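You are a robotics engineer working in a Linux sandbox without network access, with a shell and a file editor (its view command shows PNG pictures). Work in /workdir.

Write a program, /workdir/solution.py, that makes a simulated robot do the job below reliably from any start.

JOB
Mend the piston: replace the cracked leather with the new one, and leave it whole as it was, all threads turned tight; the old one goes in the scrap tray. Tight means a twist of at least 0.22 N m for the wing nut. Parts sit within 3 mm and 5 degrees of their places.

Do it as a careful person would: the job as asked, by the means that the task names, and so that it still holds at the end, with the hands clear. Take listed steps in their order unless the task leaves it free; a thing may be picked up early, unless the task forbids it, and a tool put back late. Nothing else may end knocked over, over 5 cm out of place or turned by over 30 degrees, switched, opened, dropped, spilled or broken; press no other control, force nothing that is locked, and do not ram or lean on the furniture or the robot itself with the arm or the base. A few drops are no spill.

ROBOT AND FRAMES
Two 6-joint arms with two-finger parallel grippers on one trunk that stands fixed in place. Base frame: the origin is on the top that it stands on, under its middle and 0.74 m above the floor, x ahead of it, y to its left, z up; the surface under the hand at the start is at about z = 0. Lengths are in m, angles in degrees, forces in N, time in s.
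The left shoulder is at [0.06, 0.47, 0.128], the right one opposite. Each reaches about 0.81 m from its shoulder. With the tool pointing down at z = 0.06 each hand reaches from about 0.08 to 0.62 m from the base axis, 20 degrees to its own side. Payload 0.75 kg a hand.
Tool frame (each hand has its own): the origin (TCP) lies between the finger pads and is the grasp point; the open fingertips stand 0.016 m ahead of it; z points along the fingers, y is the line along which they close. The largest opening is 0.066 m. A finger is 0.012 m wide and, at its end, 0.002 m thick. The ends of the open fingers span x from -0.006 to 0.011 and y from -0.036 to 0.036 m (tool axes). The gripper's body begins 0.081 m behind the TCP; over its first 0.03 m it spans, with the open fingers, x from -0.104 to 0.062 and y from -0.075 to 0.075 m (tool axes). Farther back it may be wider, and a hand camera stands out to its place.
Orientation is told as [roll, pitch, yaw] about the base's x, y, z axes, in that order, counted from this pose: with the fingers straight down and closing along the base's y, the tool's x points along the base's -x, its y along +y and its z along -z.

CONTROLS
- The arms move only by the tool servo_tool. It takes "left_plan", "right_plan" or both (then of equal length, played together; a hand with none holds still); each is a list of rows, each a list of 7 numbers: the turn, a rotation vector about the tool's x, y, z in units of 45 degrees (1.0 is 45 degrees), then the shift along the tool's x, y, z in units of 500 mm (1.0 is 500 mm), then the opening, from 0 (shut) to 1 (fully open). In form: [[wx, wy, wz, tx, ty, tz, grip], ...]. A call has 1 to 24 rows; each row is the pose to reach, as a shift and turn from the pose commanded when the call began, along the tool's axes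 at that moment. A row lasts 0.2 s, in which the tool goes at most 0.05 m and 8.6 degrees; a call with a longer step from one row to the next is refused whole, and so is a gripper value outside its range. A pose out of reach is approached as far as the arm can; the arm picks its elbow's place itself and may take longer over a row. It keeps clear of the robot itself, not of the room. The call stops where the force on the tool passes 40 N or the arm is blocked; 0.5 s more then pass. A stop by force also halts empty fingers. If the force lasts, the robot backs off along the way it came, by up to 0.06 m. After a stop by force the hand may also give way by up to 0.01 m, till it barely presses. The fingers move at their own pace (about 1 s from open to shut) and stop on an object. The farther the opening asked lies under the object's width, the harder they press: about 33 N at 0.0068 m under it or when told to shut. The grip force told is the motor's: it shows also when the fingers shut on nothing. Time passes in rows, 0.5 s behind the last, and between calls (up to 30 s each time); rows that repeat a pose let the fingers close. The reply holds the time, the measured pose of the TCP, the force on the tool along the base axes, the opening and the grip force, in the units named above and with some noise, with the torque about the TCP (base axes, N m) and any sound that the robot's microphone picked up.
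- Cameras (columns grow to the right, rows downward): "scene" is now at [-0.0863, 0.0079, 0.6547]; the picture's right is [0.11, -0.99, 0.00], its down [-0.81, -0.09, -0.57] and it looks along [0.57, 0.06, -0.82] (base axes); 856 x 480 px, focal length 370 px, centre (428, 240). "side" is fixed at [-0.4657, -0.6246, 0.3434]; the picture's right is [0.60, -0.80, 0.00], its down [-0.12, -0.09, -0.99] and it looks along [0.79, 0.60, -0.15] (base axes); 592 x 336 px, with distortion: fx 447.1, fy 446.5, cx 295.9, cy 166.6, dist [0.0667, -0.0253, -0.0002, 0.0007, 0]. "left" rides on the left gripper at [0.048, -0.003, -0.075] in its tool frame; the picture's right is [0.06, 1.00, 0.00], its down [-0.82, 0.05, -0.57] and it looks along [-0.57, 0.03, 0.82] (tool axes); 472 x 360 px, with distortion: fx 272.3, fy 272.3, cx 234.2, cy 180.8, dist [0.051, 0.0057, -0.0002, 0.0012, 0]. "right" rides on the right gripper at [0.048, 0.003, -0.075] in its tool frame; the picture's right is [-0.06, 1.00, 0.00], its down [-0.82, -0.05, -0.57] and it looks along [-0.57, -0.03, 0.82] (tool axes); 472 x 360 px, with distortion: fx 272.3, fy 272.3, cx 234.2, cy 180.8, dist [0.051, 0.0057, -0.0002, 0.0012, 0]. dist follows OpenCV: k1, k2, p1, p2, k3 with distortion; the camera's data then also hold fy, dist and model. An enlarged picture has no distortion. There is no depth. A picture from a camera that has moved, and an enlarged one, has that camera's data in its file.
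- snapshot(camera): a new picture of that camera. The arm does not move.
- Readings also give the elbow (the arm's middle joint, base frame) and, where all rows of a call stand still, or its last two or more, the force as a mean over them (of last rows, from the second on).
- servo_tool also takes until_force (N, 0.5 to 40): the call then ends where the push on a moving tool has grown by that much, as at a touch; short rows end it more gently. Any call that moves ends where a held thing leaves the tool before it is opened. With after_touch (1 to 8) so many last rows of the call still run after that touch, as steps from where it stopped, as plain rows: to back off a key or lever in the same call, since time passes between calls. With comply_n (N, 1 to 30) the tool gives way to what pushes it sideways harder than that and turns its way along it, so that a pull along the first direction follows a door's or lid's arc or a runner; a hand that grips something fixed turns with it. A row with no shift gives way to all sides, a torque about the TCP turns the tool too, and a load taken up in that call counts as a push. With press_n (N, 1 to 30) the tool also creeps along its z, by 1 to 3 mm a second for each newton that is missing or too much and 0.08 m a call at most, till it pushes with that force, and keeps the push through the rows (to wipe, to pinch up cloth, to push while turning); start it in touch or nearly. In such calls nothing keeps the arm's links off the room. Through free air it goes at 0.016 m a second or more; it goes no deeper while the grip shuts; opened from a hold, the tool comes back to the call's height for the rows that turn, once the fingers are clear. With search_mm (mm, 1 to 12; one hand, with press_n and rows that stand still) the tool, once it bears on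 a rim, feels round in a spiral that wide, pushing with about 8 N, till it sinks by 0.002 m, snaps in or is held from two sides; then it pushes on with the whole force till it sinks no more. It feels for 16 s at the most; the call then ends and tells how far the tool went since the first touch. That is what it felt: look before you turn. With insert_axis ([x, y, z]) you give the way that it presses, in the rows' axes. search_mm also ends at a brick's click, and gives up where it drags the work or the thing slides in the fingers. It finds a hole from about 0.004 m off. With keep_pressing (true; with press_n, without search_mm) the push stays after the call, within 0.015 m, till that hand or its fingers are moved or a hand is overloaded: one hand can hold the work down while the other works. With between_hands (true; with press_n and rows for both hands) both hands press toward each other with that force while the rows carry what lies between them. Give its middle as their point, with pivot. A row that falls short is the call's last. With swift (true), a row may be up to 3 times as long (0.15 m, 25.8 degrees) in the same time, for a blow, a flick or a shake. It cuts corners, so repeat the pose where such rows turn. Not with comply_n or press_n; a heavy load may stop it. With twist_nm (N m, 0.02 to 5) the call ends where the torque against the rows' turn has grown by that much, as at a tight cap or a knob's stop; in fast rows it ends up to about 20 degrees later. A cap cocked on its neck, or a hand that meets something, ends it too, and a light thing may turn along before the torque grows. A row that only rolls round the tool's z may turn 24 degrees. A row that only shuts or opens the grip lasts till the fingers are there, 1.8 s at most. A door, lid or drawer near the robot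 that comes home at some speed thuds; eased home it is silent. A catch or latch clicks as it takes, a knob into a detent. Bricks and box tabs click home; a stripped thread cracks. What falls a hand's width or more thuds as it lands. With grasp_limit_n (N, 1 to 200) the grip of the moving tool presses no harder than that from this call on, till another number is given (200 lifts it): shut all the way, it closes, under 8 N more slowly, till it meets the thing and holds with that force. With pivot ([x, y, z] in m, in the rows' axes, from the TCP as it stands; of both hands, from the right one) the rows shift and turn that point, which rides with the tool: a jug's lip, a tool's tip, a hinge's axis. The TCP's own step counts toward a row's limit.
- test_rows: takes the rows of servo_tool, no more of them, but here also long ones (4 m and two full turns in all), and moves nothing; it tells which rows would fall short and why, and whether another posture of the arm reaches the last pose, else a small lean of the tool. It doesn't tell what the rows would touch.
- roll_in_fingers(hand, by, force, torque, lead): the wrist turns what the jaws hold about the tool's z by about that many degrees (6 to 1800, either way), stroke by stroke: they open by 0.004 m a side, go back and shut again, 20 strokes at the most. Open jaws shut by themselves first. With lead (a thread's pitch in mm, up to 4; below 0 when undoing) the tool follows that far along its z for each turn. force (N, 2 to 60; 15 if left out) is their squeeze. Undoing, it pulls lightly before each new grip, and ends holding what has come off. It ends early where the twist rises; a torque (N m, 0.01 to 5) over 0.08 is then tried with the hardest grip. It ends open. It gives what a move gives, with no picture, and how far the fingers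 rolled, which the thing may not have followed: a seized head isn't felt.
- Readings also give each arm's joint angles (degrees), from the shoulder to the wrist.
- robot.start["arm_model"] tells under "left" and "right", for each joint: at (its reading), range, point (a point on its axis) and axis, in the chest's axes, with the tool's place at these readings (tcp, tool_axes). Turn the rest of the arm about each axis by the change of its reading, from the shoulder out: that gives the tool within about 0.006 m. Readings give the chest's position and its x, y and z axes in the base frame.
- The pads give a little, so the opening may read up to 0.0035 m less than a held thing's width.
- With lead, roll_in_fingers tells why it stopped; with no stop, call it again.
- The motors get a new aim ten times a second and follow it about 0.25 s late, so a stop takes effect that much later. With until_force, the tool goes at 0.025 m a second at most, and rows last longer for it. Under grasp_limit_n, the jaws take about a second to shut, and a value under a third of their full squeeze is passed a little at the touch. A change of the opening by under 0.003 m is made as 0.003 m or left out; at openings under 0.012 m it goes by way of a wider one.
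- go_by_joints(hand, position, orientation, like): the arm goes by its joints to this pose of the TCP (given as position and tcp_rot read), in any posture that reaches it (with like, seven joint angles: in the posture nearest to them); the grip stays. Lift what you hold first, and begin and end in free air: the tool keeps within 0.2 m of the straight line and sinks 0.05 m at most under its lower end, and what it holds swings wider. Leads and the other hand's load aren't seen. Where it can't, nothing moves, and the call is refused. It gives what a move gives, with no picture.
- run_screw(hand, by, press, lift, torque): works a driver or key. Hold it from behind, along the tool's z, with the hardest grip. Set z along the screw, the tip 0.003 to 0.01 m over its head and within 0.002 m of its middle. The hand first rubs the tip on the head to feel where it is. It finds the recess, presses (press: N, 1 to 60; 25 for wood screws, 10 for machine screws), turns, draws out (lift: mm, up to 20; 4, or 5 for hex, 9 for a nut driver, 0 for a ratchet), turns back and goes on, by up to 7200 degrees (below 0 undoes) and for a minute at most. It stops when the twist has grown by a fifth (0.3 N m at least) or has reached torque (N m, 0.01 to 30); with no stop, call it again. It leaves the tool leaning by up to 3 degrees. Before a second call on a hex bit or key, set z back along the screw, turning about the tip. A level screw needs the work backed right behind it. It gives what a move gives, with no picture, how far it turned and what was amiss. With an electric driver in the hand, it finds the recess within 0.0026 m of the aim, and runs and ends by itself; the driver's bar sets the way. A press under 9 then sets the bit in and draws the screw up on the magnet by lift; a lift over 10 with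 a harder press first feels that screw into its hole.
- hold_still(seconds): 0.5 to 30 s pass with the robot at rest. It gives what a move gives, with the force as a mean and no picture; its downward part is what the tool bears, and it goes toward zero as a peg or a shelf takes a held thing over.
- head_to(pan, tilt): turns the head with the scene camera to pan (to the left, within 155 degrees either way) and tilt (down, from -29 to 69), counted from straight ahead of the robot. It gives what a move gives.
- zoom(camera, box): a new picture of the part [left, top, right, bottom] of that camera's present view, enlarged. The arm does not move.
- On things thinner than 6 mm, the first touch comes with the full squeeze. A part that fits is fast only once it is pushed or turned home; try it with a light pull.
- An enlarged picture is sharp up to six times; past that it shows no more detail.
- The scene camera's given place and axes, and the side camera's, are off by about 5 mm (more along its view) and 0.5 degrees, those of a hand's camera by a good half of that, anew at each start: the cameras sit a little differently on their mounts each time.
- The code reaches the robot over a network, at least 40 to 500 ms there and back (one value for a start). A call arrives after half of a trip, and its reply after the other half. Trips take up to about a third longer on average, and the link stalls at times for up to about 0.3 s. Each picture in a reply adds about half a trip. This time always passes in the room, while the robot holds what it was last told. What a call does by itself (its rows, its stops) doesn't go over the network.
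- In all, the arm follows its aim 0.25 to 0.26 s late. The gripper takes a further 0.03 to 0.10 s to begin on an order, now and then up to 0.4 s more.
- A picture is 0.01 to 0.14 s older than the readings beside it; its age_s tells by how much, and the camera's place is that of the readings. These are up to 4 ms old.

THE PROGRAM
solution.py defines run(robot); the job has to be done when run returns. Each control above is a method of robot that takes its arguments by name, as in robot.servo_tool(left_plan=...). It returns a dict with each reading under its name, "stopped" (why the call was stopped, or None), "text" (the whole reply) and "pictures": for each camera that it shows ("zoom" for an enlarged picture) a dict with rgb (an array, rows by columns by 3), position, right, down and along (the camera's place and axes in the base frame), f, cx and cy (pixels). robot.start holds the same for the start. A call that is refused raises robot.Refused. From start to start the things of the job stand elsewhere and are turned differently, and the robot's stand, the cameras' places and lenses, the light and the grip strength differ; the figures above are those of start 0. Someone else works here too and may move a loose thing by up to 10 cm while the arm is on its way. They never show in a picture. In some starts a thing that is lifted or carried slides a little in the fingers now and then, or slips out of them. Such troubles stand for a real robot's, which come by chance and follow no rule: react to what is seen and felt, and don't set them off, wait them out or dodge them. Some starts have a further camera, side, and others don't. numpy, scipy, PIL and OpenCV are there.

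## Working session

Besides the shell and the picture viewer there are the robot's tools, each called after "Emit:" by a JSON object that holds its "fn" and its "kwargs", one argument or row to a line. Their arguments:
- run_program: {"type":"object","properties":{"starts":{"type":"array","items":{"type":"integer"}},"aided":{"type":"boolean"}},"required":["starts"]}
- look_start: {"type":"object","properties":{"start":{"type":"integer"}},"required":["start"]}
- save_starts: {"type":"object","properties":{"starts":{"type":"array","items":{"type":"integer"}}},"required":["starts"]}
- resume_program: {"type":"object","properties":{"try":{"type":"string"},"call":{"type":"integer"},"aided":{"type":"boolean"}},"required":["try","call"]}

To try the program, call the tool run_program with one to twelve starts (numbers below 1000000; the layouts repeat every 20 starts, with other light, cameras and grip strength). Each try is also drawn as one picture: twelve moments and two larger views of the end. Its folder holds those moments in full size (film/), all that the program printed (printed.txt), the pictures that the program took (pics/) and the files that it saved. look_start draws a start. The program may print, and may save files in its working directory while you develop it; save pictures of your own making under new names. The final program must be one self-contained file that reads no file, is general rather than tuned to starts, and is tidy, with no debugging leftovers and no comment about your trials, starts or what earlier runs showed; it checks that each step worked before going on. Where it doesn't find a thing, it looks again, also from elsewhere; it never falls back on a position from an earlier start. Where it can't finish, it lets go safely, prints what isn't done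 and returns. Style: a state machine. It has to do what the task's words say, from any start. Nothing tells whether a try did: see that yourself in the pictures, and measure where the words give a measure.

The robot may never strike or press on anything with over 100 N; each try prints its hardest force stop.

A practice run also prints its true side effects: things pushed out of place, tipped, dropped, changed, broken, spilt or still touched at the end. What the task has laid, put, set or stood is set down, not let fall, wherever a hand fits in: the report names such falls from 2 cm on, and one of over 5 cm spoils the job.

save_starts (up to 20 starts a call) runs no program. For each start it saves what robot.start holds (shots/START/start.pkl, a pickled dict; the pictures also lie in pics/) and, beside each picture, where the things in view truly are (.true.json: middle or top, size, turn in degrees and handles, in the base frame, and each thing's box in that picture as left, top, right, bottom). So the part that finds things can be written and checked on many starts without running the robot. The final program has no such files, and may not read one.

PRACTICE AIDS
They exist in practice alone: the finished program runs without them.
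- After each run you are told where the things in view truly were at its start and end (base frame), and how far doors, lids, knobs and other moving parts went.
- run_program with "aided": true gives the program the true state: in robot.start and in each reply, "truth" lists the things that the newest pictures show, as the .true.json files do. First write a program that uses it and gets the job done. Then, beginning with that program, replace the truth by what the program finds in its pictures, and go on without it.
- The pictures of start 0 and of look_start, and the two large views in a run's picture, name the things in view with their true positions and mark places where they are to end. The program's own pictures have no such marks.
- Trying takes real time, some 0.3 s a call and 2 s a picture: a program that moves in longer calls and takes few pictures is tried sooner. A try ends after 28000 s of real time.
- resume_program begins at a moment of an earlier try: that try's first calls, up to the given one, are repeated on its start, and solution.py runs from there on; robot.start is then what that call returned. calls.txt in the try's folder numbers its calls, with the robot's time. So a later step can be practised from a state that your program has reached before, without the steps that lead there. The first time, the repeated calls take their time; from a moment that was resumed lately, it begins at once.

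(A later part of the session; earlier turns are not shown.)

View /workdir/pics/hand.png

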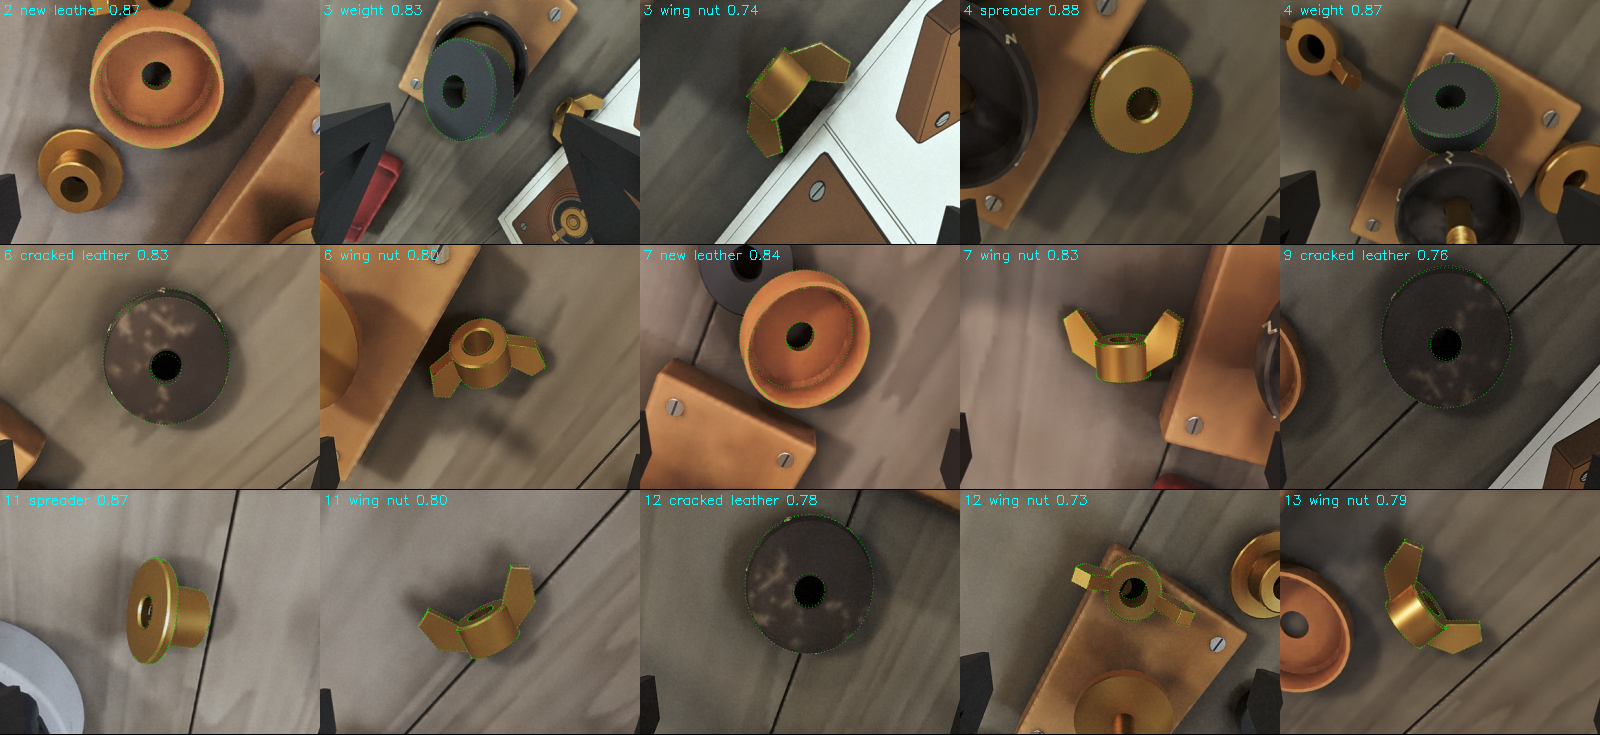

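```bash
cd /workdir/dev; wc -l p*.py tail.py; cat p1_arm.py
```

```text
  343 p1_arm.py
  247 p2_shapes.py
  112 p3_things.py
  221 p4_see.py
  197 p5_bench.py
  669 p6_job.py
   14 plot.py
   99 tail.py
 1902 total
from functools import cached_property
from itertools import product

import cv2
import numpy as np
from scipy import ndimage
from scipy.spatial.transform import Rotation

MM = 0.001
DEG = np.pi / 180
UP = np.array([0.0, 0.0, 1.0])
DOWN = np.diag([-1.0, 1.0, -1.0])       # tool axes with the fingers straight down
JOINTS = [0, 1, 3, 4, 5, 6]             # the listed joints that move
OPEN = 0.066                            # widest opening
TIP = 0.016                             # the fingertips' lead on the TCP
LEANS = (-38 * DEG, 50 * DEG)           # how far a hand can lean before its body meets the table


class Trouble(Exception):
    """A step did not work; the state machine decides what follows."""


# ---------------------------------------------------------------- geometry

def turn(vector):
    return Rotation.from_rotvec(vector).as_matrix()


def turn_of(matrix):
    return Rotation.from_matrix(matrix).as_rotvec()


def norm(vector):
    return float(np.linalg.norm(vector))


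def wrap(angle, period=2 * np.pi):
    return (angle + period / 2) % period - period / 2


class Pose:
    """A rigid placement: position p and axes R (as columns)."""

    def __init__(self, p=(0, 0, 0), R=None):
        self.p = np.array(p, float)
        self.R = np.eye(3) if R is None else np.array(R, float)

    def __mul__(self, other):
        return Pose(self.p + self.R @ other.p, self.R @ other.R)

    def inverse(self):
        return Pose(-self.R.T @ self.p, self.R.T)

    def out(self, points):
        return np.asarray(points) @ self.R.T + self.p

    def into(self, points):
        return (np.asarray(points) - self.p) @ self.R

    def moved(self, shift=(0, 0, 0), rotation=(0, 0, 0)):
        return Pose(self.p + shift, turn(rotation) @ self.R)

    def at_height(self, z):
        return Pose([self.p[0], self.p[1], z], self.R)

    def towards(self, other, share):
        return self.moved(share * (other.p - self.p), share * turn_of(other.R @ self.R.T))

    def error_to(self, other):
        return np.r_[other.p - self.p, turn_of(other.R @ self.R.T)]

    @property
    def yaw(self):
        return float(np.arctan2(-self.R[0, 1], self.R[1, 1]))

    @property
    def lean(self):
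        """The angle of the z axis to the vertical, whichever way it points."""
        return float(np.arccos(min(1.0, abs(self.R[2, 2]))))

    @property
    def tumbled(self):
        return self.R[2, 2] < np.cos(7 * DEG)


def upright(p, yaw=0.0):
    return Pose(p, turn(yaw * UP))


def pointing_down(p, yaw=0.0, lean=0.0):
    """A hand's pose; `lean` tips the fingers away from the hand's camera."""
    return Pose(p, turn(yaw * UP) @ turn([0, -lean, 0]) @ DOWN)


def tilt_left(held):
    """By how much a part held like this is still tilted when the hand leans all it can to bring it upright."""
    lean = np.arctan2(-held.R[0, 2], -held.R[2, 2])
    return float(lean - np.clip(lean, *LEANS))


def camera_pose(picture):
    axes = np.transpose([picture["right"], picture["down"], picture["along"]])
    return Pose(picture["position"], Rotation.from_matrix(axes).as_matrix())


# ---------------------------------------------------------------- arms

def eased(path):
    """The steps of a joint path, made ever shorter towards its end so that the arm does not overshoot."""
    steps, left = [], 0.0
    for end, start in zip(path[::-1], path[-2::-1]):
        length, share = max(np.abs((end - start)[:3]).max(), 1e-6), 0.0
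        while share < 0.95:
            steps.append(end + share * (start - end))
            share += (0.4 * DEG + 0.45 * (left + share * length)) / length
        left += length
    return steps[::-1]


class Arm:
    """One arm, moved in bench coordinates.

    Two things stand between a command and the true fingertips. Friction leaves each
    joint short of its aim, so every path leads the joints by as much; `bias` and `drag`
    follow the middle and the width of that band. The readings are off by `offset` (per joint),
    `shift` and `jaw` (on the wrist), which are learnt from the hand camera's view of the piston.
    """

    def __init__(self, robot, side):
        self.robot, self.side = robot, side
        model, chest = robot.start["arm_model"][side], np.array(robot.start["chest position"])
        self.zero = np.array(model["at"])[JOINTS] * DEG
        self.limits = np.array(model["range"])[JOINTS] * DEG
        self.points = np.array(model["point"])[JOINTS] + chest
        axes = np.array(model["axis"])[JOINTS]
        self.axes = axes / np.linalg.norm(axes, axis=1)[:, None]
        self.home = Pose(model["tcp"] + chest, Rotation.from_matrix(np.transpose(model["tool_axes"])).as_matrix())
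        self.shoulder, self.wrist = self.points[1], self.home.into(self.points[4])
        bent = np.r_[self.zero[:2], 29 * DEG, self.zero[3:]]
        self.stretch = norm(self.forward(bent)[0].out(self.wrist) - self.shoulder)
        self.offset, self.shift, self.jaw = np.zeros(6), np.zeros(3), Pose()
        self.sense = -np.sign(self.axes[0, 2])      # the arms are mirror images
        self.drag = np.ones(6)
        self.mount = self.read_mount = self.home.inverse() * camera_pose(robot.start["pictures"][side])
        self.calibrated = False
        self.misfit = False     # the load has been tried on the rod in this grip
        self.grip, self.span, self.load, self.held = 1.0, OPEN, None, None
        self.read(robot.start)
        self.start_afresh()

    def start_afresh(self):
        self.aim, self.bias, self.gain = self.q.copy(), np.zeros(6), 0.9

    def read(self, reply):
        self.reply = reply
        self.q = np.array(reply[self.side + "_joint angles"])[JOINTS] * DEG
        self.rounding = np.array(reply[self.side + "_position"]) - self.forward(self.q)[0].p
        self.gap = reply[self.side + "_finger_gap"]
        self.force = np.array(reply[self.side + "_wrist_force"])
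        self.torque = np.array(reply[self.side + "_ft_torque"])

    # kinematics

    def forward(self, q):
        """The tool's pose and Jacobian at these joint angles."""
        link, axes, points = Pose(), [], []
        for axis, point, R in zip(self.axes, self.points, turn(self.axes * (q - self.zero)[:, None])):
            axes.append(link.R @ axis)
            points.append(link.out(point))
            link = link * Pose(point - R @ point, R)
        tool = link * self.home
        return tool, np.vstack([np.cross(axes, tool.p - np.array(points)).T, np.transpose(axes)])

    def true_at(self, q):
        tool, jacobian = self.forward(q + self.offset)
        return tool.moved(self.shift + self.rounding) * self.jaw, jacobian

    @property
    def pose(self):
        return self.true_at(self.q)[0]

    @property
    def footing(self):
        """The ground under the load as it is set down, in the tool's frame."""
        shape, R = self.load.shape, turn([0, -tilt_left(self.held), 0]) @ self.held.R
        middle = self.held.out(shape.middle)
        return Pose(middle + ((self.held.out(shape.skin) - middle) @ R[:, 2]).min() * R[:, 2], R)

    def solve(self, goal, q):
        """Joint angles near q that put the tool at the goal, or None."""
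        q = q.copy()
        for _ in range(60):
            tool, jacobian = self.true_at(q)
            error = tool.error_to(goal)
            if np.abs(error).max() < 1e-5:
                return q if np.all((q > self.limits[:, 0] + DEG) & (q < self.limits[:, 1] - DEG)) else None
            step = np.linalg.solve(jacobian.T @ jacobian + 1e-6 * np.eye(6), jacobian.T @ error)
            q += step * min(1.0, 0.4 / np.abs(step).max())
            q[2] = max(q[2], 16 * DEG, 16 * DEG - self.offset[2])
        return None

    def spare(self, pose):
        """How much farther the arm could stretch from this pose."""
        return self.stretch - norm(pose.out(self.wrist) - self.shoulder - self.shift)

    def within_reach(self, pose):
        """The pose, drawn level towards the shoulder as far as the arm needs."""
        way = pose.out(self.wrist) - self.shoulder - self.shift
        excess = norm(way[:2]) - np.sqrt(self.stretch ** 2 - way[2] ** 2)
        return pose.moved(-max(excess, 0.0) * np.r_[way[:2], 0] / norm(way[:2]))

    def bearing(self, point):
        return float(np.arctan2(*(point - self.shoulder)[1::-1]))

    def roll_at(self, pose):
        """The last joint's angle in this pose, near enough."""
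        return wrap(pose.yaw - self.bearing(pose.out(self.wrist)))

    def can_take(self, pose):
        """Whether the arm can take this pose, with some room to its joints' limits."""
        if self.spare(pose) < 0:
            return False
        seed = np.r_[-self.sense * self.bearing(pose.out(self.wrist)), 0.2, 1.6, 0, 1.4, self.sense * self.roll_at(pose)]
        q = self.solve(pose, seed)
        return (q is not None and np.all((q > self.limits[:, 0] + 6 * DEG) & (q < self.limits[:, 1] - 6 * DEG))
                and abs(q[3]) < 70 * DEG and q[4] > 15 * DEG)

    def correct(self, error):
        """Takes in a seen error of the tool's pose (shift, turn) with the least change to the model."""
        goal = self.pose.moved(error[:3], error[3:])
        spread = np.diag(np.r_[np.full(6, 1.5 * DEG), np.full(3, 10 * MM)] ** 2)
        for _ in range(3):
            tool, jacobian = self.true_at(self.q)
            effect = np.hstack([jacobian, np.eye(6)[:, :3]])
            change = spread @ effect.T @ np.linalg.solve(effect @ spread @ effect.T, tool.error_to(goal))
            self.offset += change[:6]
            self.shift += change[6:]

    # motion

    def command_for(self, q, heading=0.0):
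        """The aim that brings the joints to q as they turn this way; with no heading, leaves them slack there."""
        reach = norm((self.forward(q)[0].p - self.shoulder)[:2])
        slack = np.array([0.07, 0.55 + 1.3 * reach, 0.35, 0.1, 0.12, 0.08])
        droop = np.array([0, -4.2 * max(reach - 0.36, 0), 0, 0, 0, 0])
        return q + self.bias + (droop + heading * slack * self.drag) * DEG

    def servo(self, rows, aim, **options):
        plan = [[float(value) for value in row] for row in rows]
        self.read(self.robot.servo_tool(**{self.side + "_plan": plan}, **options))
        self.aim = aim
        if self.reply["stopped"]:
            self.start_afresh()
        return self.reply["stopped"]

    def send(self, aims):
        """Commands the joint angles one after the other, a row each."""
        poses = [self.forward(self.aim)[0]]
        for aim in aims:
            last, goal = poses[-1], self.forward(aim)[0]
            error = last.error_to(goal)
            count = int(max(norm(error[:3]) / 0.048, norm(error[3:]) / (8.3 * DEG))) + 1
            poses += [last.towards(goal, (i + 1) / count) for i in range(count)]
        for first in range(0, len(poses) - 1, 24):
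            steps = [poses[first].inverse() * pose for pose in poses[first + 1:first + 25]]
            if self.servo([[*turn_of(s.R) / (45 * DEG), *s.p / 0.5, self.grip] for s in steps], aims[-1]):
                break
        return self.reply["stopped"]

    def slacken(self):
        self.send([self.command_for(self.q)])

    def follow(self, path, free):
        """Leads the joints along the path and leaves them slack. What a `free` path misses is due to friction."""
        before, at, heading, aims = self.q.copy(), self.q.copy(), np.zeros(6), []
        for q in path:
            moving = np.abs(q - at) > 0.03 * DEG
            heading = np.where(moving, np.sign(q - at), heading)
            at = np.where(moving, q, at)
            aims.append(self.command_for(q, heading))
        stopped = self.send(aims + [aims[-1], self.command_for(path[-1])])
        if self.load and not self.grips():
            raise Trouble(f"the {self.load.name} has left the {self.side} hand")
        if stopped and free:
            raise Trouble(f"the {self.side} arm was stopped: {stopped}")
        if free:
            miss = np.clip(path[-1] - self.q, -DEG, DEG)
            miss *= (heading != 0) & ((self.q != before) | (heading * miss > 0))
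            self.bias += self.gain * miss
            self.drag = np.clip(self.drag + 0.1 * heading * miss / DEG / [0.2, 1.2, 0.35, 0.3, 0.3, 0.3], 0.4, 1.5)
            self.gain = max(0.45, 0.8 * self.gain)

    def move(self, *goals, step=0.03, free=True):
        """Goes in straight lines through the goals."""
        pose, q, path = self.pose, self.q, []
        for goal in goals:
            error = pose.error_to(goal)
            count = int(max(norm(error[:3]) / step, norm(error[3:]) / (7.5 * DEG))) + 1
            for i in range(count):
                q = self.solve(pose.towards(goal, (i + 1) / count), q)
                if q is None:
                    raise Trouble(f"the {self.side} hand cannot reach {np.round(goal.p, 3)}")
                path.append(q)
            pose = goal
        self.follow(eased([self.q] + path), free)

    def settle(self, goal, across=0.6 * MM, along=1.0 * MM, tries=5):
        """Repeats a short move until the tool is at the goal, and tells whether it is."""
        while True:
            error = self.pose.error_to(goal)
            there = norm(error[:2]) < across and abs(error[2]) < along and norm(error[3:]) < 0.8 * DEG
            if there or tries == 0:
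                return there
            self.move(goal)
            tries -= 1

    def press(self, goal, step=0.004):
        """Goes to a goal that may lie beyond a contact, then eases off. Gives the height left over."""
        self.move(goal, step=step, free=False)
        left = self.pose.p[2] - goal.p[2]
        self.slacken()
        return left

    def roll(self, angle, rise=0.0, pace=22 * DEG, rest=0, **options):
        """Turns the wrist alone, anticlockwise from above, while the hand rises by `rise`."""
        tool, jacobian = self.forward(self.aim)
        aim = self.aim + np.linalg.solve(jacobian, np.r_[-rise * tool.R[:, 2], 0, 0, 0])
        aim[5] += self.sense * angle
        count = max(1, int(np.ceil(abs(angle) / pace)))
        shares = np.minimum(np.arange(1, count + rest + 1) / count, 1)
        return self.servo([[0, 0, -s * angle / (45 * DEG), 0, 0, -s * rise / 0.5, self.grip] for s in shares], aim, **options)

    def jaws(self, opening):
        self.grip = float(np.clip(opening / OPEN, 0, 1))
        self.servo([[0, 0, 0, 0, 0, 0, self.grip]], self.aim)

    def grips(self):
        """Whether the jaws are shut on something as wide as expected."""
        return self.grip == 0 and abs(self.gap - self.span) < 3.5 * MM

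    def release(self, opening=OPEN):
        self.load = None
        self.jaws(opening)
```

```bash
cd /workdir/dev; ls; cat p2*.py | head -400
```

```text
__pycache__
a.pkl
allobs.pkl
allv.pkl
an1.py
an10.py
an2.py
an3.py
an4.py
an5.py
an6.py
an7.py
an8.py
an9.py
b.pkl
ba.py
ba2.py
base.py
build.py
c.pkl
cam0.py
chain.py
dbg.py
ed.py
ex.py
exp_drop.py
head.txt
kin.py
layouts.py
lg.py
old
p1_arm.py
p1_old.txt
p2_old.txt
p2_shapes.py
p3_old.txt
p3_things.py
p4_old.txt
p4_see.py
p5_bench.py
p5_old.txt
p6_job.py
p6_old.txt
plot.py
pnp0.pkl
pnp5.pkl
rec.py
replay.py
sheet.py
showrec.py
sol_018.py
summ.py
t_chg.py
t_cmp.py
t_cup.py
t_dbg.py
t_held.py
t_level.py
t_look.py
t_lying.py
t_moves.py
t_mv2.py
t_phase.py
t_pist.py
t_plan.py
t_reg.py
t_right.py
t_rod.py
t_scene.py
t_why.py
tail.py
from p1_arm import *


# ---------------------------------------------------------------- shapes

def circle(centre, radius, count):
    """Points along a level circle, each with the edge's direction."""
    angle = (np.arange(count) + 0.5) * 2 * np.pi / count
    cos, sin, zero = np.cos(angle), np.sin(angle), np.zeros(count)
    return np.hstack([centre + radius * np.c_[cos, sin, zero], np.c_[-sin, cos, zero]])


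def segment(a, b, spacing=1.5):
    """Points along a straight edge, each with the edge's direction."""
    a, b = np.array(a, float), np.array(b, float)
    count = max(1, round(norm(b - a) / spacing))
    return np.hstack([a + (np.arange(count)[:, None] + 0.5) / count * (b - a), np.tile((b - a) / norm(b - a), (count, 1))])


class Lathe:
    """An upright round solid from its profile of (radius, height) in millimetres.

    A corner with a third entry makes no clear edge in a picture.
    """

    def __init__(self, profile, spacing=1.5):
        corners = np.array([corner[:2] for corner in profile], float)
        self.spacing = spacing
        self.circles = [circle([0, 0, corner[1]], corner[0], max(16, round(2 * np.pi * corner[0] / spacing)))
                        for corner in profile if len(corner) == 2 and corner[0] > 0]
        self.walls = [(a[0], a[1], b[1]) for a, b in zip(corners, corners[1:]) if a[0] == b[0] and b[1] > a[1]]
        self.section = np.zeros((1300, 320), np.uint8)
        cv2.fillPoly(self.section, [np.round(corners * 10 + [0, 10]).astype(np.int32)], 1)
        self.section = cv2.erode(self.section, np.ones((3, 3), np.uint8)).astype(bool)

    def edges(self, eye):
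        bearing, lines = np.arctan2(eye[1], eye[0]), []
        for radius, low, high in self.walls:
            half = np.arccos(min(1.0, radius / max(norm(eye[:2]), 1e-6)))
            for angle in (bearing - half, bearing + half):
                foot = radius * np.array([np.cos(angle), np.sin(angle)])
                lines.append(segment([*foot, low], [*foot, high], self.spacing))
        return self.circles + lines

    def holds(self, p):
        rows = np.clip(p[..., 2] * 10 + 10.5, 0, self.section.shape[0] - 1).astype(int)
        columns = np.minimum(np.hypot(p[..., 0], p[..., 1]) * 10 + 0.5, self.section.shape[1] - 1).astype(int)
        return self.section[rows, columns]


class Slab:
    """A convex solid between two matching rings of corners, in millimetres."""

    def __init__(self, face, back, drawn=None, spacing=1.5):
        face, back = np.array(face, float), np.array(back, float)
        count = len(face)
        corners = np.vstack([face, back])
        sides = [(i, (i + 1) % count, count + i) for i in range(count)] + [(0, 1, 2), (count, count + 1, count + 2)]
        normals = np.array([np.cross(corners[b] - corners[a], corners[c] - corners[a]) for a, b, c in sides])
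        anchors = corners[[side[0] for side in sides]]
        normals *= (np.sign(np.sum((anchors - corners.mean(0)) * normals, 1)) / np.linalg.norm(normals, axis=1))[:, None]
        self.normals, self.depths = normals, np.sum(anchors * normals, 1)
        if drawn is None:
            drawn = [(s + i, s + (i + 1) % count) for s in (0, count) for i in range(count)] + [(i, count + i) for i in range(count)]
        self.lines = [segment(corners[a], corners[b], spacing) for a, b in drawn]

    def edges(self, eye):
        return self.lines

    def holds(self, p):
        return np.all(p @ self.normals.T < self.depths - 0.1, axis=-1)


class Raised:
    """A solid, lifted by so many millimetres."""

    def __init__(self, solid, height):
        self.solid, self.lift = solid, height * UP

    def edges(self, eye):
        return [edge + np.r_[self.lift, 0, 0, 0] for edge in self.solid.edges(eye - self.lift)]

    def holds(self, p):
        return self.solid.holds(p - self.lift)


class Shape:
    """A thing made of solids, and of marks drawn on them. Its methods work in metres."""

    def __init__(self, solids, marks=()):
        self.solids, self.marks = solids, list(marks)

    @cached_property
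    def skin(self):
        """Points all over a loose part."""
        grid = np.moveaxis(np.mgrid[-28.8:29:1.2, -28.8:29:1.2, -0.9:30:1.2], 0, -1)
        inside = np.any([solid.holds(grid) for solid in self.solids], axis=0)
        return grid[inside & ~ndimage.binary_erosion(inside)] * MM

    @cached_property
    def middle(self):
        return (self.skin.min(0) + self.skin.max(0)) / 2

    def hides(self, points, eye):
        way = eye - points
        way /= np.linalg.norm(way, axis=1)[:, None]
        along = np.r_[np.arange(0.4, 12, 0.5), np.arange(12, 170, 1.2)]
        probes = points[:, None] / MM + along[:, None] * way[:, None]
        before_eye = along < np.linalg.norm(eye - points, axis=1)[:, None] / MM
        hidden = np.zeros(len(points), bool)
        for solid in self.solids:
            hidden |= (solid.holds(probes) & before_eye).any(1)
        return hidden

    def outline(self, pose, eye, others=()):
        """The edges that show from the eye, in the shape's frame: rows of point and direction."""
        own_eye = pose.into(eye)
        edges = np.vstack([edge for solid in self.solids for edge in solid.edges(own_eye / MM)] + self.marks)
        edges[:, :3] *= MM
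        edges = edges[~self.hides(edges[:, :3], own_eye)]
        for shape, at in others:
            edges = edges[~shape.hides(at.into(pose.out(edges[:, :3])), at.into(eye))]
        return edges


def placed(edges, pose):
    return np.hstack([pose.out(edges[:, :3]), edges[:, 3:] @ pose.R.T])


# ---------------------------------------------------------------- pictures

def evenly(normals):
    """Weights for edges that give each direction its say, so that a few straight lines do not pass for a shape."""
    doubled = (normals @ [1, 1j]) ** 2
    weights = 1.01 - (doubled * doubled.mean().conj()).real
    return weights / weights.sum()


class View:
    """An undistorted picture with its camera's pose, and the matching of edges in it."""

    def __init__(self, picture, pose):
        self.rgb, self.f, self.pose = picture["rgb"], picture["f"], pose
        self.centre = np.array([picture["cx"], picture["cy"]]) - 0.5
        self.size = np.array(self.rgb.shape[1::-1])
        self.tensors, self.fields = {}, {}
        self.hand, self.screens = None, []

    def pixels(self, points):
        local = self.pose.into(points)
        return local[..., :2] / local[..., 2:] * self.f + self.centre

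    def on_level(self, pixels, z):
        pixels = np.asarray(pixels, float)
        rays = np.concatenate([(pixels - self.centre) / self.f, np.ones_like(pixels[..., :1])], -1) @ self.pose.R.T
        return self.pose.p + rays * ((z - self.pose.p[2]) / rays[..., 2:])

    def scale(self, point):
        """Pixels per metre at this point."""
        return self.f / self.pose.into(point)[2]

    def shows(self, pixels, margin=3):
        return np.all((pixels > margin) & (pixels < self.size - 1 - margin), axis=-1)

    def drawn(self, edges):
        """Where edges lie in the picture, and their normals there."""
        pixels = self.pixels(edges[..., :3])
        along = self.pixels(edges[..., :3] + 1e-4 * edges[..., 3:]) - pixels
        along /= np.linalg.norm(along, axis=-1, keepdims=True) + 1e-12
        return pixels, along[..., ::-1] * [-1, 1]

    def tensor(self, blur):
        """Per pixel: the gradient's strength squared, and its direction as a doubled angle."""
        if blur not in self.tensors:
            image = cv2.GaussianBlur(np.log(self.rgb.astype(np.float32) + 20), (0, 0), blur)
            gx, gy = (cv2.Sobel(image, cv2.CV_32F, *order) * (blur / 8) for order in ((1, 0), (0, 1)))
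            self.tensors[blur] = np.dstack([(gx * gx + gy * gy).sum(2), (gx * gx - gy * gy).sum(2), (2 * gx * gy).sum(2)])
        return self.tensors[blur]

    def agreement(self, edges, span, blur=2.0):
        """How well the picture bears out the edges, for each shift of up to `span` pixels."""
        pixels, normals = self.drawn(edges)
        if (blur, span) not in self.fields:
            power, cos, sin = np.moveaxis(self.tensor(blur), -1, 0)
            self.fields = {(blur, span): [np.pad(part / (power + 0.03 ** 2), 2 * span) for part in (cos, sin)]}
        cos, sin = self.fields[blur, span]
        total = np.zeros((2 * span + 1,) * 2, np.float32)
        near = self.shows(pixels, -span + 1)
        doubled = (normals @ [1, 1j]) ** 2 * evenly(normals)
        for (u, v), way in zip(np.round(pixels[near]).astype(int) + span, doubled[near].astype(np.complex64)):
            window = np.s_[v:v + 2 * span + 1, u:u + 2 * span + 1]
            total += cos[window] * way.real + sin[window] * way.imag
        return total

    def best_shift(self, edges, span, blur=2.0):
        total = self.agreement(edges, span, blur)
        v, u = np.unravel_index(total.argmax(), total.shape)
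        return float(total[v, u]), np.array([u, v]) - span

    def best_shear(self, edges, shares, span, lead):
        """The shift, of up to `span` pixels beyond `lead`, that agrees best when each edge takes its share of it."""
        pixels, normals = self.drawn(edges)
        shifts = np.mgrid[-span:span + 1, -span:span + 1].reshape(2, -1).T
        probes = (pixels + lead + shifts[:, None] * shares).astype(np.float32)
        power, cos, sin = np.moveaxis(cv2.remap(self.tensor(1.5), probes[..., 0], probes[..., 1], cv2.INTER_LINEAR), -1, 0)
        a, b = normals.T
        return shifts[np.argmax(np.sum((cos * (a * a - b * b) + sin * 2 * a * b) / (power + 0.03 ** 2), 1))]

    def nearest_edges(self, pixels, normals, span):
        """For each pixel, the distance along its normal to the likeliest edge, and whether there is one."""
        steps = np.arange(-span - 0.5, span + 0.51, 0.5)
        probes = (pixels[:, None] + steps[:, None] * normals[:, None]).astype(np.float32)
        power, cos, sin = np.moveaxis(cv2.remap(self.tensor(1.0), probes[..., 0], probes[..., 1], cv2.INTER_LINEAR), -1, 0)
        a, b = normals[:, :1], normals[:, 1:]
        across = 0.5 * (power + cos * (a * a - b * b) + sin * 2 * a * b)
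        height = np.sqrt(np.maximum(across, 0))
        left, middle, right = height[:, :-2], height[:, 1:-1], height[:, 2:]
        peak = (middle >= left) & (middle > right) & (middle > 0.018) & (across > 0.85 * power)[:, 1:-1]
        merit = peak * np.minimum(middle, 0.12) ** 0.5 * np.exp(-(steps[1:-1] / span) ** 2)
        rows, best = np.arange(len(pixels)), merit.argmax(1)
        bend = np.minimum(left - 2 * middle + right, -1e-9)[rows, best]
        distance = steps[best + 1] + 0.25 * np.clip((left - right)[rows, best] / bend, -1, 1)
        return distance, (merit.max(1) > 0) & self.shows(pixels)

    def fit(self, edges_at, start, spread, spans=(6, 4, 3, 2, 2), lead=0.0):
        """Fits the parameters of `edges_at` to the picture; they are expected within `spread` of zero.

        `lead` shifts the first search in the picture. Gives the parameters and, for each
        edge point in view, whether the picture bears it out.
        """
        x, spread = np.array(start, float), np.array(spread, float)
        for span in spans:
            pixels, normals = self.drawn(edges_at(x))
            distance, found = self.nearest_edges(pixels + lead, normals, span)
            target = pixels + lead + distance[:, None] * normals
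            lead = 0.0
            for _ in range(4):
                pixels = self.pixels(edges_at(x)[:, :3])
                miss = np.sum((target - pixels) * normals, 1)
                slopes = np.transpose([np.sum((self.pixels(edges_at(x + 0.01 * d)[:, :3]) - pixels) * normals, 1) / 0.01
                                       for d in np.diag(spread)])
                scale = max(span / 4, 1.5 * np.median(np.abs(miss[found])) if found.any() else 0)
                weighted = slopes.T * (found / (1 + (miss / scale) ** 2) / 2.0 ** 2)
                x += spread * np.linalg.solve(weighted @ slopes + np.eye(len(x)), weighted @ miss - x / spread)
        pixels, normals = self.drawn(edges_at(x))
        distance, found = self.nearest_edges(pixels, normals, 2)
        return x, (found & (np.abs(distance) < 1.5))[self.shows(pixels)]
```

```bash
cd /workdir/dev; cat p3_things.py p4_see.py
```

```text
from p2_shapes import *


# ---------------------------------------------------------------- the things of the job
# Shapes are in millimetres, upright, with their origin under their middle.

def wing(side):
    corners = [(11, 3), (23.8, 10.4), (26.9, 24.1), (20, 27.8), (10.4, 15.5)]
    return Slab([(-3, side * r, z) for r, z in corners], [(3, side * r, z) for r, z in corners],
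                drawn=[(s + i, s + i + 1) for s in (0, 5) for i in range(4)] + [(1, 6), (2, 7), (3, 8)])


def finger(side, gap):
    def section(back):
        far, near = -2.1 - 0.36 * back, 8.05 + 0.17 * back
        inner, outer = gap / 2 + 0.1 * back, gap / 2 + 1.3 + 0.54 * back
        return [(x, side * y, 16 - back) for x, y in ((far, inner), (near, inner), (near, outer), (far, outer))]
    return section


def fingers(gap):
    return Shape([Slab(finger(side, gap / MM)(0), finger(side, gap / MM)(45), drawn=[]) for side in (-1, 1)])


def pinched(points, margin):
    """The width of what the fingers would meet among these points, were they larger by the margin."""
    x, back = points[:, 0] / MM, (TIP - points[:, 2]) / MM
    (far, _, _), (near, _, _) = finger(1, 0)(back)[:2]
    met = np.min([back, x - far, near - x], axis=0) > -margin / MM
    return float(np.ptp(points[met, 1])) if met.any() else 0.0


def fingertip_edges(side, gap):
    tip, back = finger(side, gap / MM)(0), finger(side, gap / MM)(14)
    edges = np.vstack([segment(tip[0], tip[1], 0.5), segment(tip[0], back[0], 0.8), segment(tip[2], back[2], 0.8)])
    return edges * [MM, MM, MM, 1, 1, 1]


def rectangle(x, y, z):
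    return [(-x, -y, z), (x, -y, z), (x, y, z), (-x, y, z)]


def rounded(x, y, z, radius):
    arcs = [(corner, (180 + 90 * i + step) * DEG) for i, corner in enumerate(rectangle(x - radius, y - radius, z)) for step in (0, 30, 60, 90)]
    return [np.add(corner, [radius * np.cos(angle), radius * np.sin(angle), 0]) for corner, angle in arcs]


def loop(corners, spacing):
    return [segment(a, b, spacing) for a, b in zip(corners, corners[1:] + corners[:1])]


SOFT = "soft"
SCREWS = [circle([x, y, 31], 4.08, 20) for x, y, _ in rectangle(28, 48, 0)]
BLOCK_TOP = Slab(rectangle(39.3, 59.3, 29.1), rectangle(39.3, 59.3, 0), drawn=[(0, 1), (1, 2), (2, 3), (3, 0)], spacing=6)
BLOCK = Shape([BLOCK_TOP], SCREWS)
ROD = Shape([Lathe([(0, 30), (11, 30, SOFT), (11, 46, SOFT), (20, 54, SOFT), (24, 54), (24, 62), (6, 62, SOFT),
                    (6, 116, SOFT), (3.8, 120), (0, 120)], 2.0)])
ROD_END = Shape([Lathe([(0, 116), (6, 116), (3.8, 120), (0, 120)], 0.5)])
CUP_PROFILE = [(6.7, 0), (24, 0, SOFT), (27.8, 4), (28, 17.4), (27.5, 18, SOFT), (26.3, 18), (24.3, 6), (22.5, 4, SOFT), (6.7, 4)]
CUP = Shape([Lathe(CUP_PROFILE)])
OVERTURNED_CUP = Shape([Lathe([(r, 18 - z, *rest) for r, z, *rest in CUP_PROFILE[::-1]])])
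SPREADER = Shape([Lathe([(6.6, 0), (21.2, 0, SOFT), (22, 0.8), (22, 4.2), (21.2, 5), (13, 5), (13, 25.2), (12.2, 26), (6.6, 26)])])
WEIGHT = Shape([Lathe([(6.6, 0), (19.2, 0, SOFT), (20, 0.8), (20, 13.2), (19.2, 14), (6.6, 14)])])
HUB = Shape([Lathe([(6.25, 0), (11.7, 0, SOFT), (12.5, 0.8), (12.5, 15.2), (11.7, 16), (6.25, 16)], 1.2)])
NUT = Shape(HUB.solids + [wing(-1), wing(1)])
TRAY_RIM, TRAY_FOOT = rounded(69.7, 54.7, 24.6, 9), rounded(69.7, 54.7, 3, 9)
TRAY = Shape([Slab(TRAY_RIM, TRAY_FOOT, drawn=[])], loop(TRAY_RIM, 3) + loop(TRAY_FOOT, 3) + loop(rounded(67.2, 52.2, 24.6, 6.5), 6))
LEAFLET_SLOPE = 54 * DEG
LEAFLET = Shape([], [segment(*ends, 12) for ends in (((0, -210, 0), (0, 210, 0)), ((0, -210, 0), (190, -210, 262)),
                                                     ((0, 210, 0), (190, 210, 262)), ((190, -210, 262), (190, 210, 262)))])

ROD_TIP = 0.120         # the rod's top
THREAD_TOP = 0.116      # the nut's underside where it leaves the thread
NUT_HEIGHTS = (0.106, 0.1093, 0.1127, 0.116)
PITCH = 1.75 * MM
TIGHT = 0.55            # N m as read at the wrist: the twist asked for, with room for friction and noise
TRAY_FLOOR = 0.004


class Part:
    """A loose part of the piston. Measures are given in millimetres.

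    seat: its underside's height on the rod; width: what the fingers close on;
    grip: the fingertips' height over its underside; opening: the jaws' opening beside the rod;
    overturned: its shape the other way up, if it serves as well like that.
    """

    def __init__(self, name, shape, seat, radius, height, width, grip, opening, overturned=None):
        self.name, self.shape, self.overturned = name, shape, overturned
        self.seat, self.radius, self.height, self.width, self.grip, self.opening = (
            np.array([seat, radius, height, width, grip, opening]) * MM)
        self.pose = None        # where it stands, while it is neither on the rod nor in a hand
        self.last = None        # where it was last seen or held

    @property
    def middle(self):
        return self.pose.out(self.shape.middle)

    @property
    def top(self):
        return self.pose.out(self.shape.skin)[:, 2].max()

    def seen_at(self, pose):
        if self.overturned and pose.R[2, 2] < -0.1:
            self.shape, self.overturned = self.overturned, self.shape
            pose = pose * Pose(self.height * UP, turn([np.pi, 0, 0]))
        self.pose, self.last = pose if pose.tumbled else upright(pose.p, pose.yaw), pose.p

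    def grasp(self, at, yaw, lean=0.0):
        """The hand's pose for taking the part where it stands."""
        pinch = at.p + (self.grip + 6 * MM + 8 * MM * np.sin(abs(lean))) * UP
        return pointing_down(pinch, yaw, lean) * Pose([0, 0, 6 * MM - TIP])
from p3_things import *


# ---------------------------------------------------------------- seeing

def zoom(robot, camera, local, radius):
    """An enlarged picture of a ball around a point, given in the camera's frame."""
    plain = robot.start["pictures"][camera]
    size = np.array(plain["rgb"].shape[1::-1])
    half = size / 2 * np.clip(2 * plain["f"] * radius / local[2] / size[1], 1 / 6, 1)
    middle = np.clip(local[:2] / local[2] * plain["f"] + [plain["cx"], plain["cy"]], half, size - half)
    box = np.round(np.r_[middle - half, middle + half]).astype(int)
    return robot.zoom(camera=camera, box=box.tolist())["pictures"]["zoom"]


def hand_view(arm, centre, radius):
    """The hand camera's view of a ball around this point of the bench."""
    picture = zoom(arm.robot, arm.side, (arm.pose * arm.mount).into(centre), radius)
    read_tool = camera_pose(picture) * arm.read_mount.inverse()
    hand = arm.pose * arm.forward(arm.q)[0].moved(arm.rounding).inverse() * read_tool
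    view = View(picture, hand * arm.mount)
    view.hand = hand
    view.screens = [(fingers(arm.gap), hand)] + ([(arm.load.shape, hand * arm.held)] if arm.load else [])
    return view


def nudged(pose, x):
    return pose.moved(x[:3], x[3:6])


def matches(view, shape, guesses, reach, screens, blur=2.0):
    """Slides each guess by up to `reach` on its level to where the picture agrees most; best first."""
    guesses = [guess for guess in guesses if view.scale(guess.p) > 0 and view.shows(view.pixels(guess.p), -40)]
    span = int(reach * np.median([view.scale(guess.p) for guess in guesses])) + 1 if guesses else 0
    found = []
    for guess in guesses:
        edges = placed(shape.outline(guess, view.pose.p, screens), guess)
        if len(edges) > 40:
            score, shift = view.best_shift(edges, span, blur)
            middle = edges[:, :3].mean(0)
            found.append((score, guess.moved(view.on_level(view.pixels(middle) + shift, middle[2]) - middle)))
    return sorted(found, key=lambda match: -match[0])


def refine(view, shape, pose, spread, screens):
    """Fits the shape's pose to the picture. Gives it, and the share of its edges that are borne out."""
    x, borne = np.zeros(6), []
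    for spans in ((5, 4, 3), (3, 2, 2)):
        edges = shape.outline(nudged(pose, x), view.pose.p, screens)
        if len(edges) < 40:
            return pose, 0.0
        x, borne = view.fit(lambda x: placed(edges, nudged(pose, x)), x, spread, spans)
    pixels, normals = view.drawn(placed(edges, nudged(pose, x)))
    return nudged(pose, x), float(evenly(normals)[view.shows(pixels)] @ borne)


def best_fit(fits):
    return max(fits, key=lambda fit: fit[1], default=(None, 0.0))


def spread_of(across, height, tilt, yaw):
    return np.r_[across * MM, across * MM, height * MM, tilt * DEG, tilt * DEG, yaw * DEG]


def turned(pose, step, whole=180):
    return [pose * upright([0, 0, 0], angle * DEG) for angle in np.arange(0, whole, step)]


def around(pose, step, count):
    """Poses on a level grid, `count` steps to each side."""
    steps = np.arange(-count, count + 1) * step
    return [pose.moved([x, y, 0]) for x in steps for y in steps]


def find_standing(view, shape, guesses, reach, screens, spread, tries=3, spin=90):
    """The pose of a round part or of the nut near one of the guesses, and the share of its edges that are borne out.

    The nut may be turned by up to `spin` degrees.
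    """
    spins = [upright([0, 0, 0], angle * DEG) for angle in (range(-spin, spin, 6) if shape is NUT else [0])]
    return best_fit(refine(view, shape, closer, spread, screens)
                    for _, pose in matches(view, HUB if shape is NUT else shape, guesses, reach, screens)[:tries]
                    for _, closer in matches(view, shape, [pose * spin for spin in spins], 3 * MM, screens, 1.5)[:1])


def lying(shape, spot):
    """The shape at a spot, lying in all sorts of ways."""
    poses = []
    for tilt, spin in product(np.linspace(0, np.pi, 11), np.arange(8 if shape is NUT else 1) * np.pi / 8):
        for yaw in np.linspace(0, 2 * np.pi, max(1, round(24 * np.sin(tilt))), endpoint=False):
            R = turn(yaw * UP) @ turn([0, tilt, 0]) @ turn(spin * UP)
            poses.append(Pose(spot - R @ shape.middle - ((shape.skin - shape.middle) @ R[2]).min() * UP, R))
    return poses


def wobbles(view, shape, pose, angle):
    """The pose, and the pose turned a little about the shape's middle, or nearer to the camera or farther."""
    middle = pose.out(shape.middle)
    turns = [turn(sign * angle * axis) for axis in np.eye(3) for sign in (-1, 1)]
    return ([Pose(middle + R @ (pose.p - middle), R @ pose.R) for R in turns]
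            + [pose.moved(share * angle * (middle - view.pose.p)) for share in (0, -0.2, 0.2)])


def find_lying(view, shape, guesses, reach, screens, tries=10):
    """The pose of a part that may lie in any way, near one of the guesses, and the share of its edges that are borne out."""
    fits = []
    for _, pose in matches(view, shape, guesses, reach, [], 3.0)[:tries]:
        for angle, blur in ((8, 3.0), (6, 2.0), (4, 2.0), (3, 1.5)):
            pose = next((pose for _, pose in matches(view, shape, wobbles(view, shape, pose, angle * DEG), 2.5 * MM, screens, blur)), pose)
        fits.append(refine(view, shape, pose, spread_of(10, 10, 8, 8), screens))
    return max(fits, key=lambda fit: (fit[1] - 0.5) * len(shape.outline(fit[0], view.pose.p, screens)), default=(None, 0.0))


def grounded(view, shape, pose):
    """The pose, slid along the line of sight onto the table or the block if it is about level with one."""
    lowest, ray = pose.out(shape.skin)[:, 2].min(), view.pose.p - pose.p
    rise = (0.0 if lowest < 0.015 else 0.03) - lowest
    return pose.moved(ray * rise / ray[2]) if rise > -0.012 else pose


def find_held(view, shape, held):
    """The pose of a part between the fingers, which may have slid, tipped or turned since it was at `held`."""
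    pinch = Pose([0, 0, TIP - 6 * MM])
    guesses = [view.hand * pinch.moved([0, 0, slide * MM], [0, tip * DEG, 0]) * pinch.inverse() * held
               for slide in (-3, -1, 0, 1, 3, 6) for tip in (-16, -8, -3, 0, 3, 8, 16)]
    pose, borne = find_standing(view, shape, guesses, 6 * MM, view.screens[:1], spread_of(3, 3, 3, 6), 10 if shape is CUP else 4, 36)
    return view.hand.inverse() * pose if pose else held, borne


def fit_fingertips(view, gap):
    """Where the camera truly sits on the hand: its shift from where it was thought to."""
    tips = [placed(fingertip_edges(side, gap), view.hand) for side in (-1, 1)]
    lead = np.vstack([np.tile(view.best_shift(tip, 32, 1.5)[1], (len(tip), 1)) for tip in tips])
    edges = np.vstack(tips)
    x, borne = view.fit(lambda x: edges - np.r_[view.hand.R @ x, 0, 0, 0], np.zeros(3), [10 * MM] * 3, (4, 3, 2), lead)
    return x, borne.mean()


def piston_members(piston, stack):
    return [(BLOCK, piston), (ROD, piston)] + [(shape, piston * at) for shape, at in stack]


def piston_edges(view, piston, stack):
    """The edges of the block and of all that stands on it, in the piston's frame."""
    members = piston_members(piston, stack)
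    edges = [placed(shape.outline(at, view.pose.p, members[:i] + members[i + 1:] + view.screens), piston.inverse() * at)
             for i, (shape, at) in enumerate(members)]
    return edges[0], np.vstack(edges[1:])


WIDE, NEAR = spread_of(40, 40, 4, 4), spread_of(4, 4, 0.7, 0.7)


def fit_piston(view, piston, stack, spread=NEAR):
    """The piston's pose as this view has it, and which of its edges are borne out.

    `stack` lists (shape, pose on the piston). WIDE allows for an arm that is not calibrated.
    """
    block, tall = piston_edges(view, piston, stack)
    x, wide = np.zeros(6), spread is WIDE
    if wide:
        tries = [np.r_[share * (view.pose.p - piston.p), yaw * DEG * UP]
                 for yaw in range(-10, 11, 2) for share in (-0.06, -0.03, 0, 0.03, 0.06)]
        found = [view.best_shift(placed(block, nudged(piston, t)), 90) for t in tries]
        best = int(np.argmax([score for score, _ in found]))
        x, _ = view.fit(lambda x: placed(block, nudged(piston, x)), tries[best], spread, (8, 6, 4, 3), found[best][1])
    edges = np.vstack([block, tall])
    shares = np.clip((edges[:, 2:3] - 30 * MM) / (90 * MM), 0, 1)
    _, foot = view.best_shift(placed(block, nudged(piston, x)), 10, 1.5)
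    shear = view.best_shear(placed(edges, nudged(piston, x)), shares, 40 if wide else 14, foot)
    x, borne = view.fit(lambda x: placed(edges, nudged(piston, x)), x, spread, (4, 3, 2, 2), foot + shares * shear)
    return nudged(piston, x), borne


def support(borne):
    """How strongly a picture speaks for a set of edges."""
    return int(borne.sum()) - int((~borne).sum())


def warmth(rgb):
    """How far a colour leans to orange."""
    return np.log((rgb[..., 0] + 8.0) / (rgb[..., 2] + 8.0))


def is_orange(view, cup):
    """Tells the new leather from the old, by its colour against what lies around it."""
    def colours(points):
        u, v = np.clip(np.round(view.pixels(points)), 0, view.size - 1).astype(int).T
        return warmth(view.rgb[v, u])
    around_it = circle(cup.out(CUP.middle), 0.05, 60)[:, :3]
    return np.median(colours(cup.out(CUP.skin))) - np.percentile(colours(around_it), 25) > 0.35


def red_patches(view):
    """Guesses of the tray's pose, from patches of red on the table; largest first."""
    red, green, blue = np.moveaxis(np.log(cv2.blur(view.rgb, (3, 3)) + 8.0), -1, 0)
    redness = (red - green) - 1.3 * np.maximum(green - blue - np.median(green - blue), 0)
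    count, labels, stats, _ = cv2.connectedComponentsWithStats((redness - np.median(red - green) > 0.4).astype(np.uint8))
    guesses = []
    for label in 1 + np.argsort(-stats[1:, cv2.CC_STAT_AREA])[:4]:
        points = view.on_level(np.argwhere(labels == label)[:, ::-1], 0.014)[:, :2]
        middle, sides, _ = cv2.minAreaRect(points.astype(np.float32))
        if 0.05 < min(sides) and max(sides) < 0.22:
            guesses.append(upright([*middle, 0]))
    return guesses


def changed_places(before, view):
    """The pixels of the view at which something small has come or gone since before; the clearest first."""
    grid = np.moveaxis(np.mgrid[0.0:0.7:0.002, -0.5:0.5:0.002], 0, -1)
    grid = np.dstack([grid, np.full(grid.shape[:2], 0.01)])
    maps, shown = [], True
    for one in (before, view):
        pixels = one.pixels(grid).astype(np.float32)
        maps.append(cv2.GaussianBlur(cv2.remap(np.log(one.rgb.astype(np.float32) + 20), pixels, None, cv2.INTER_LINEAR), (0, 0), 1.2))
        shown &= one.shows(pixels, 10)
    change = (maps[1] - maps[0]) * shown[..., None]
    change -= ndimage.median_filter(change[::4, ::4], (11, 11, 1)).repeat(4, 0).repeat(4, 1)[:len(grid)]
    strength = cv2.GaussianBlur(np.linalg.norm(change, axis=-1) * shown, (0, 0), 5)
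    peaks = (strength == ndimage.maximum_filter(strength, 21)) & (strength > 0.1)
    return view.pixels(grid[peaks][np.argsort(-strength[peaks])])
```

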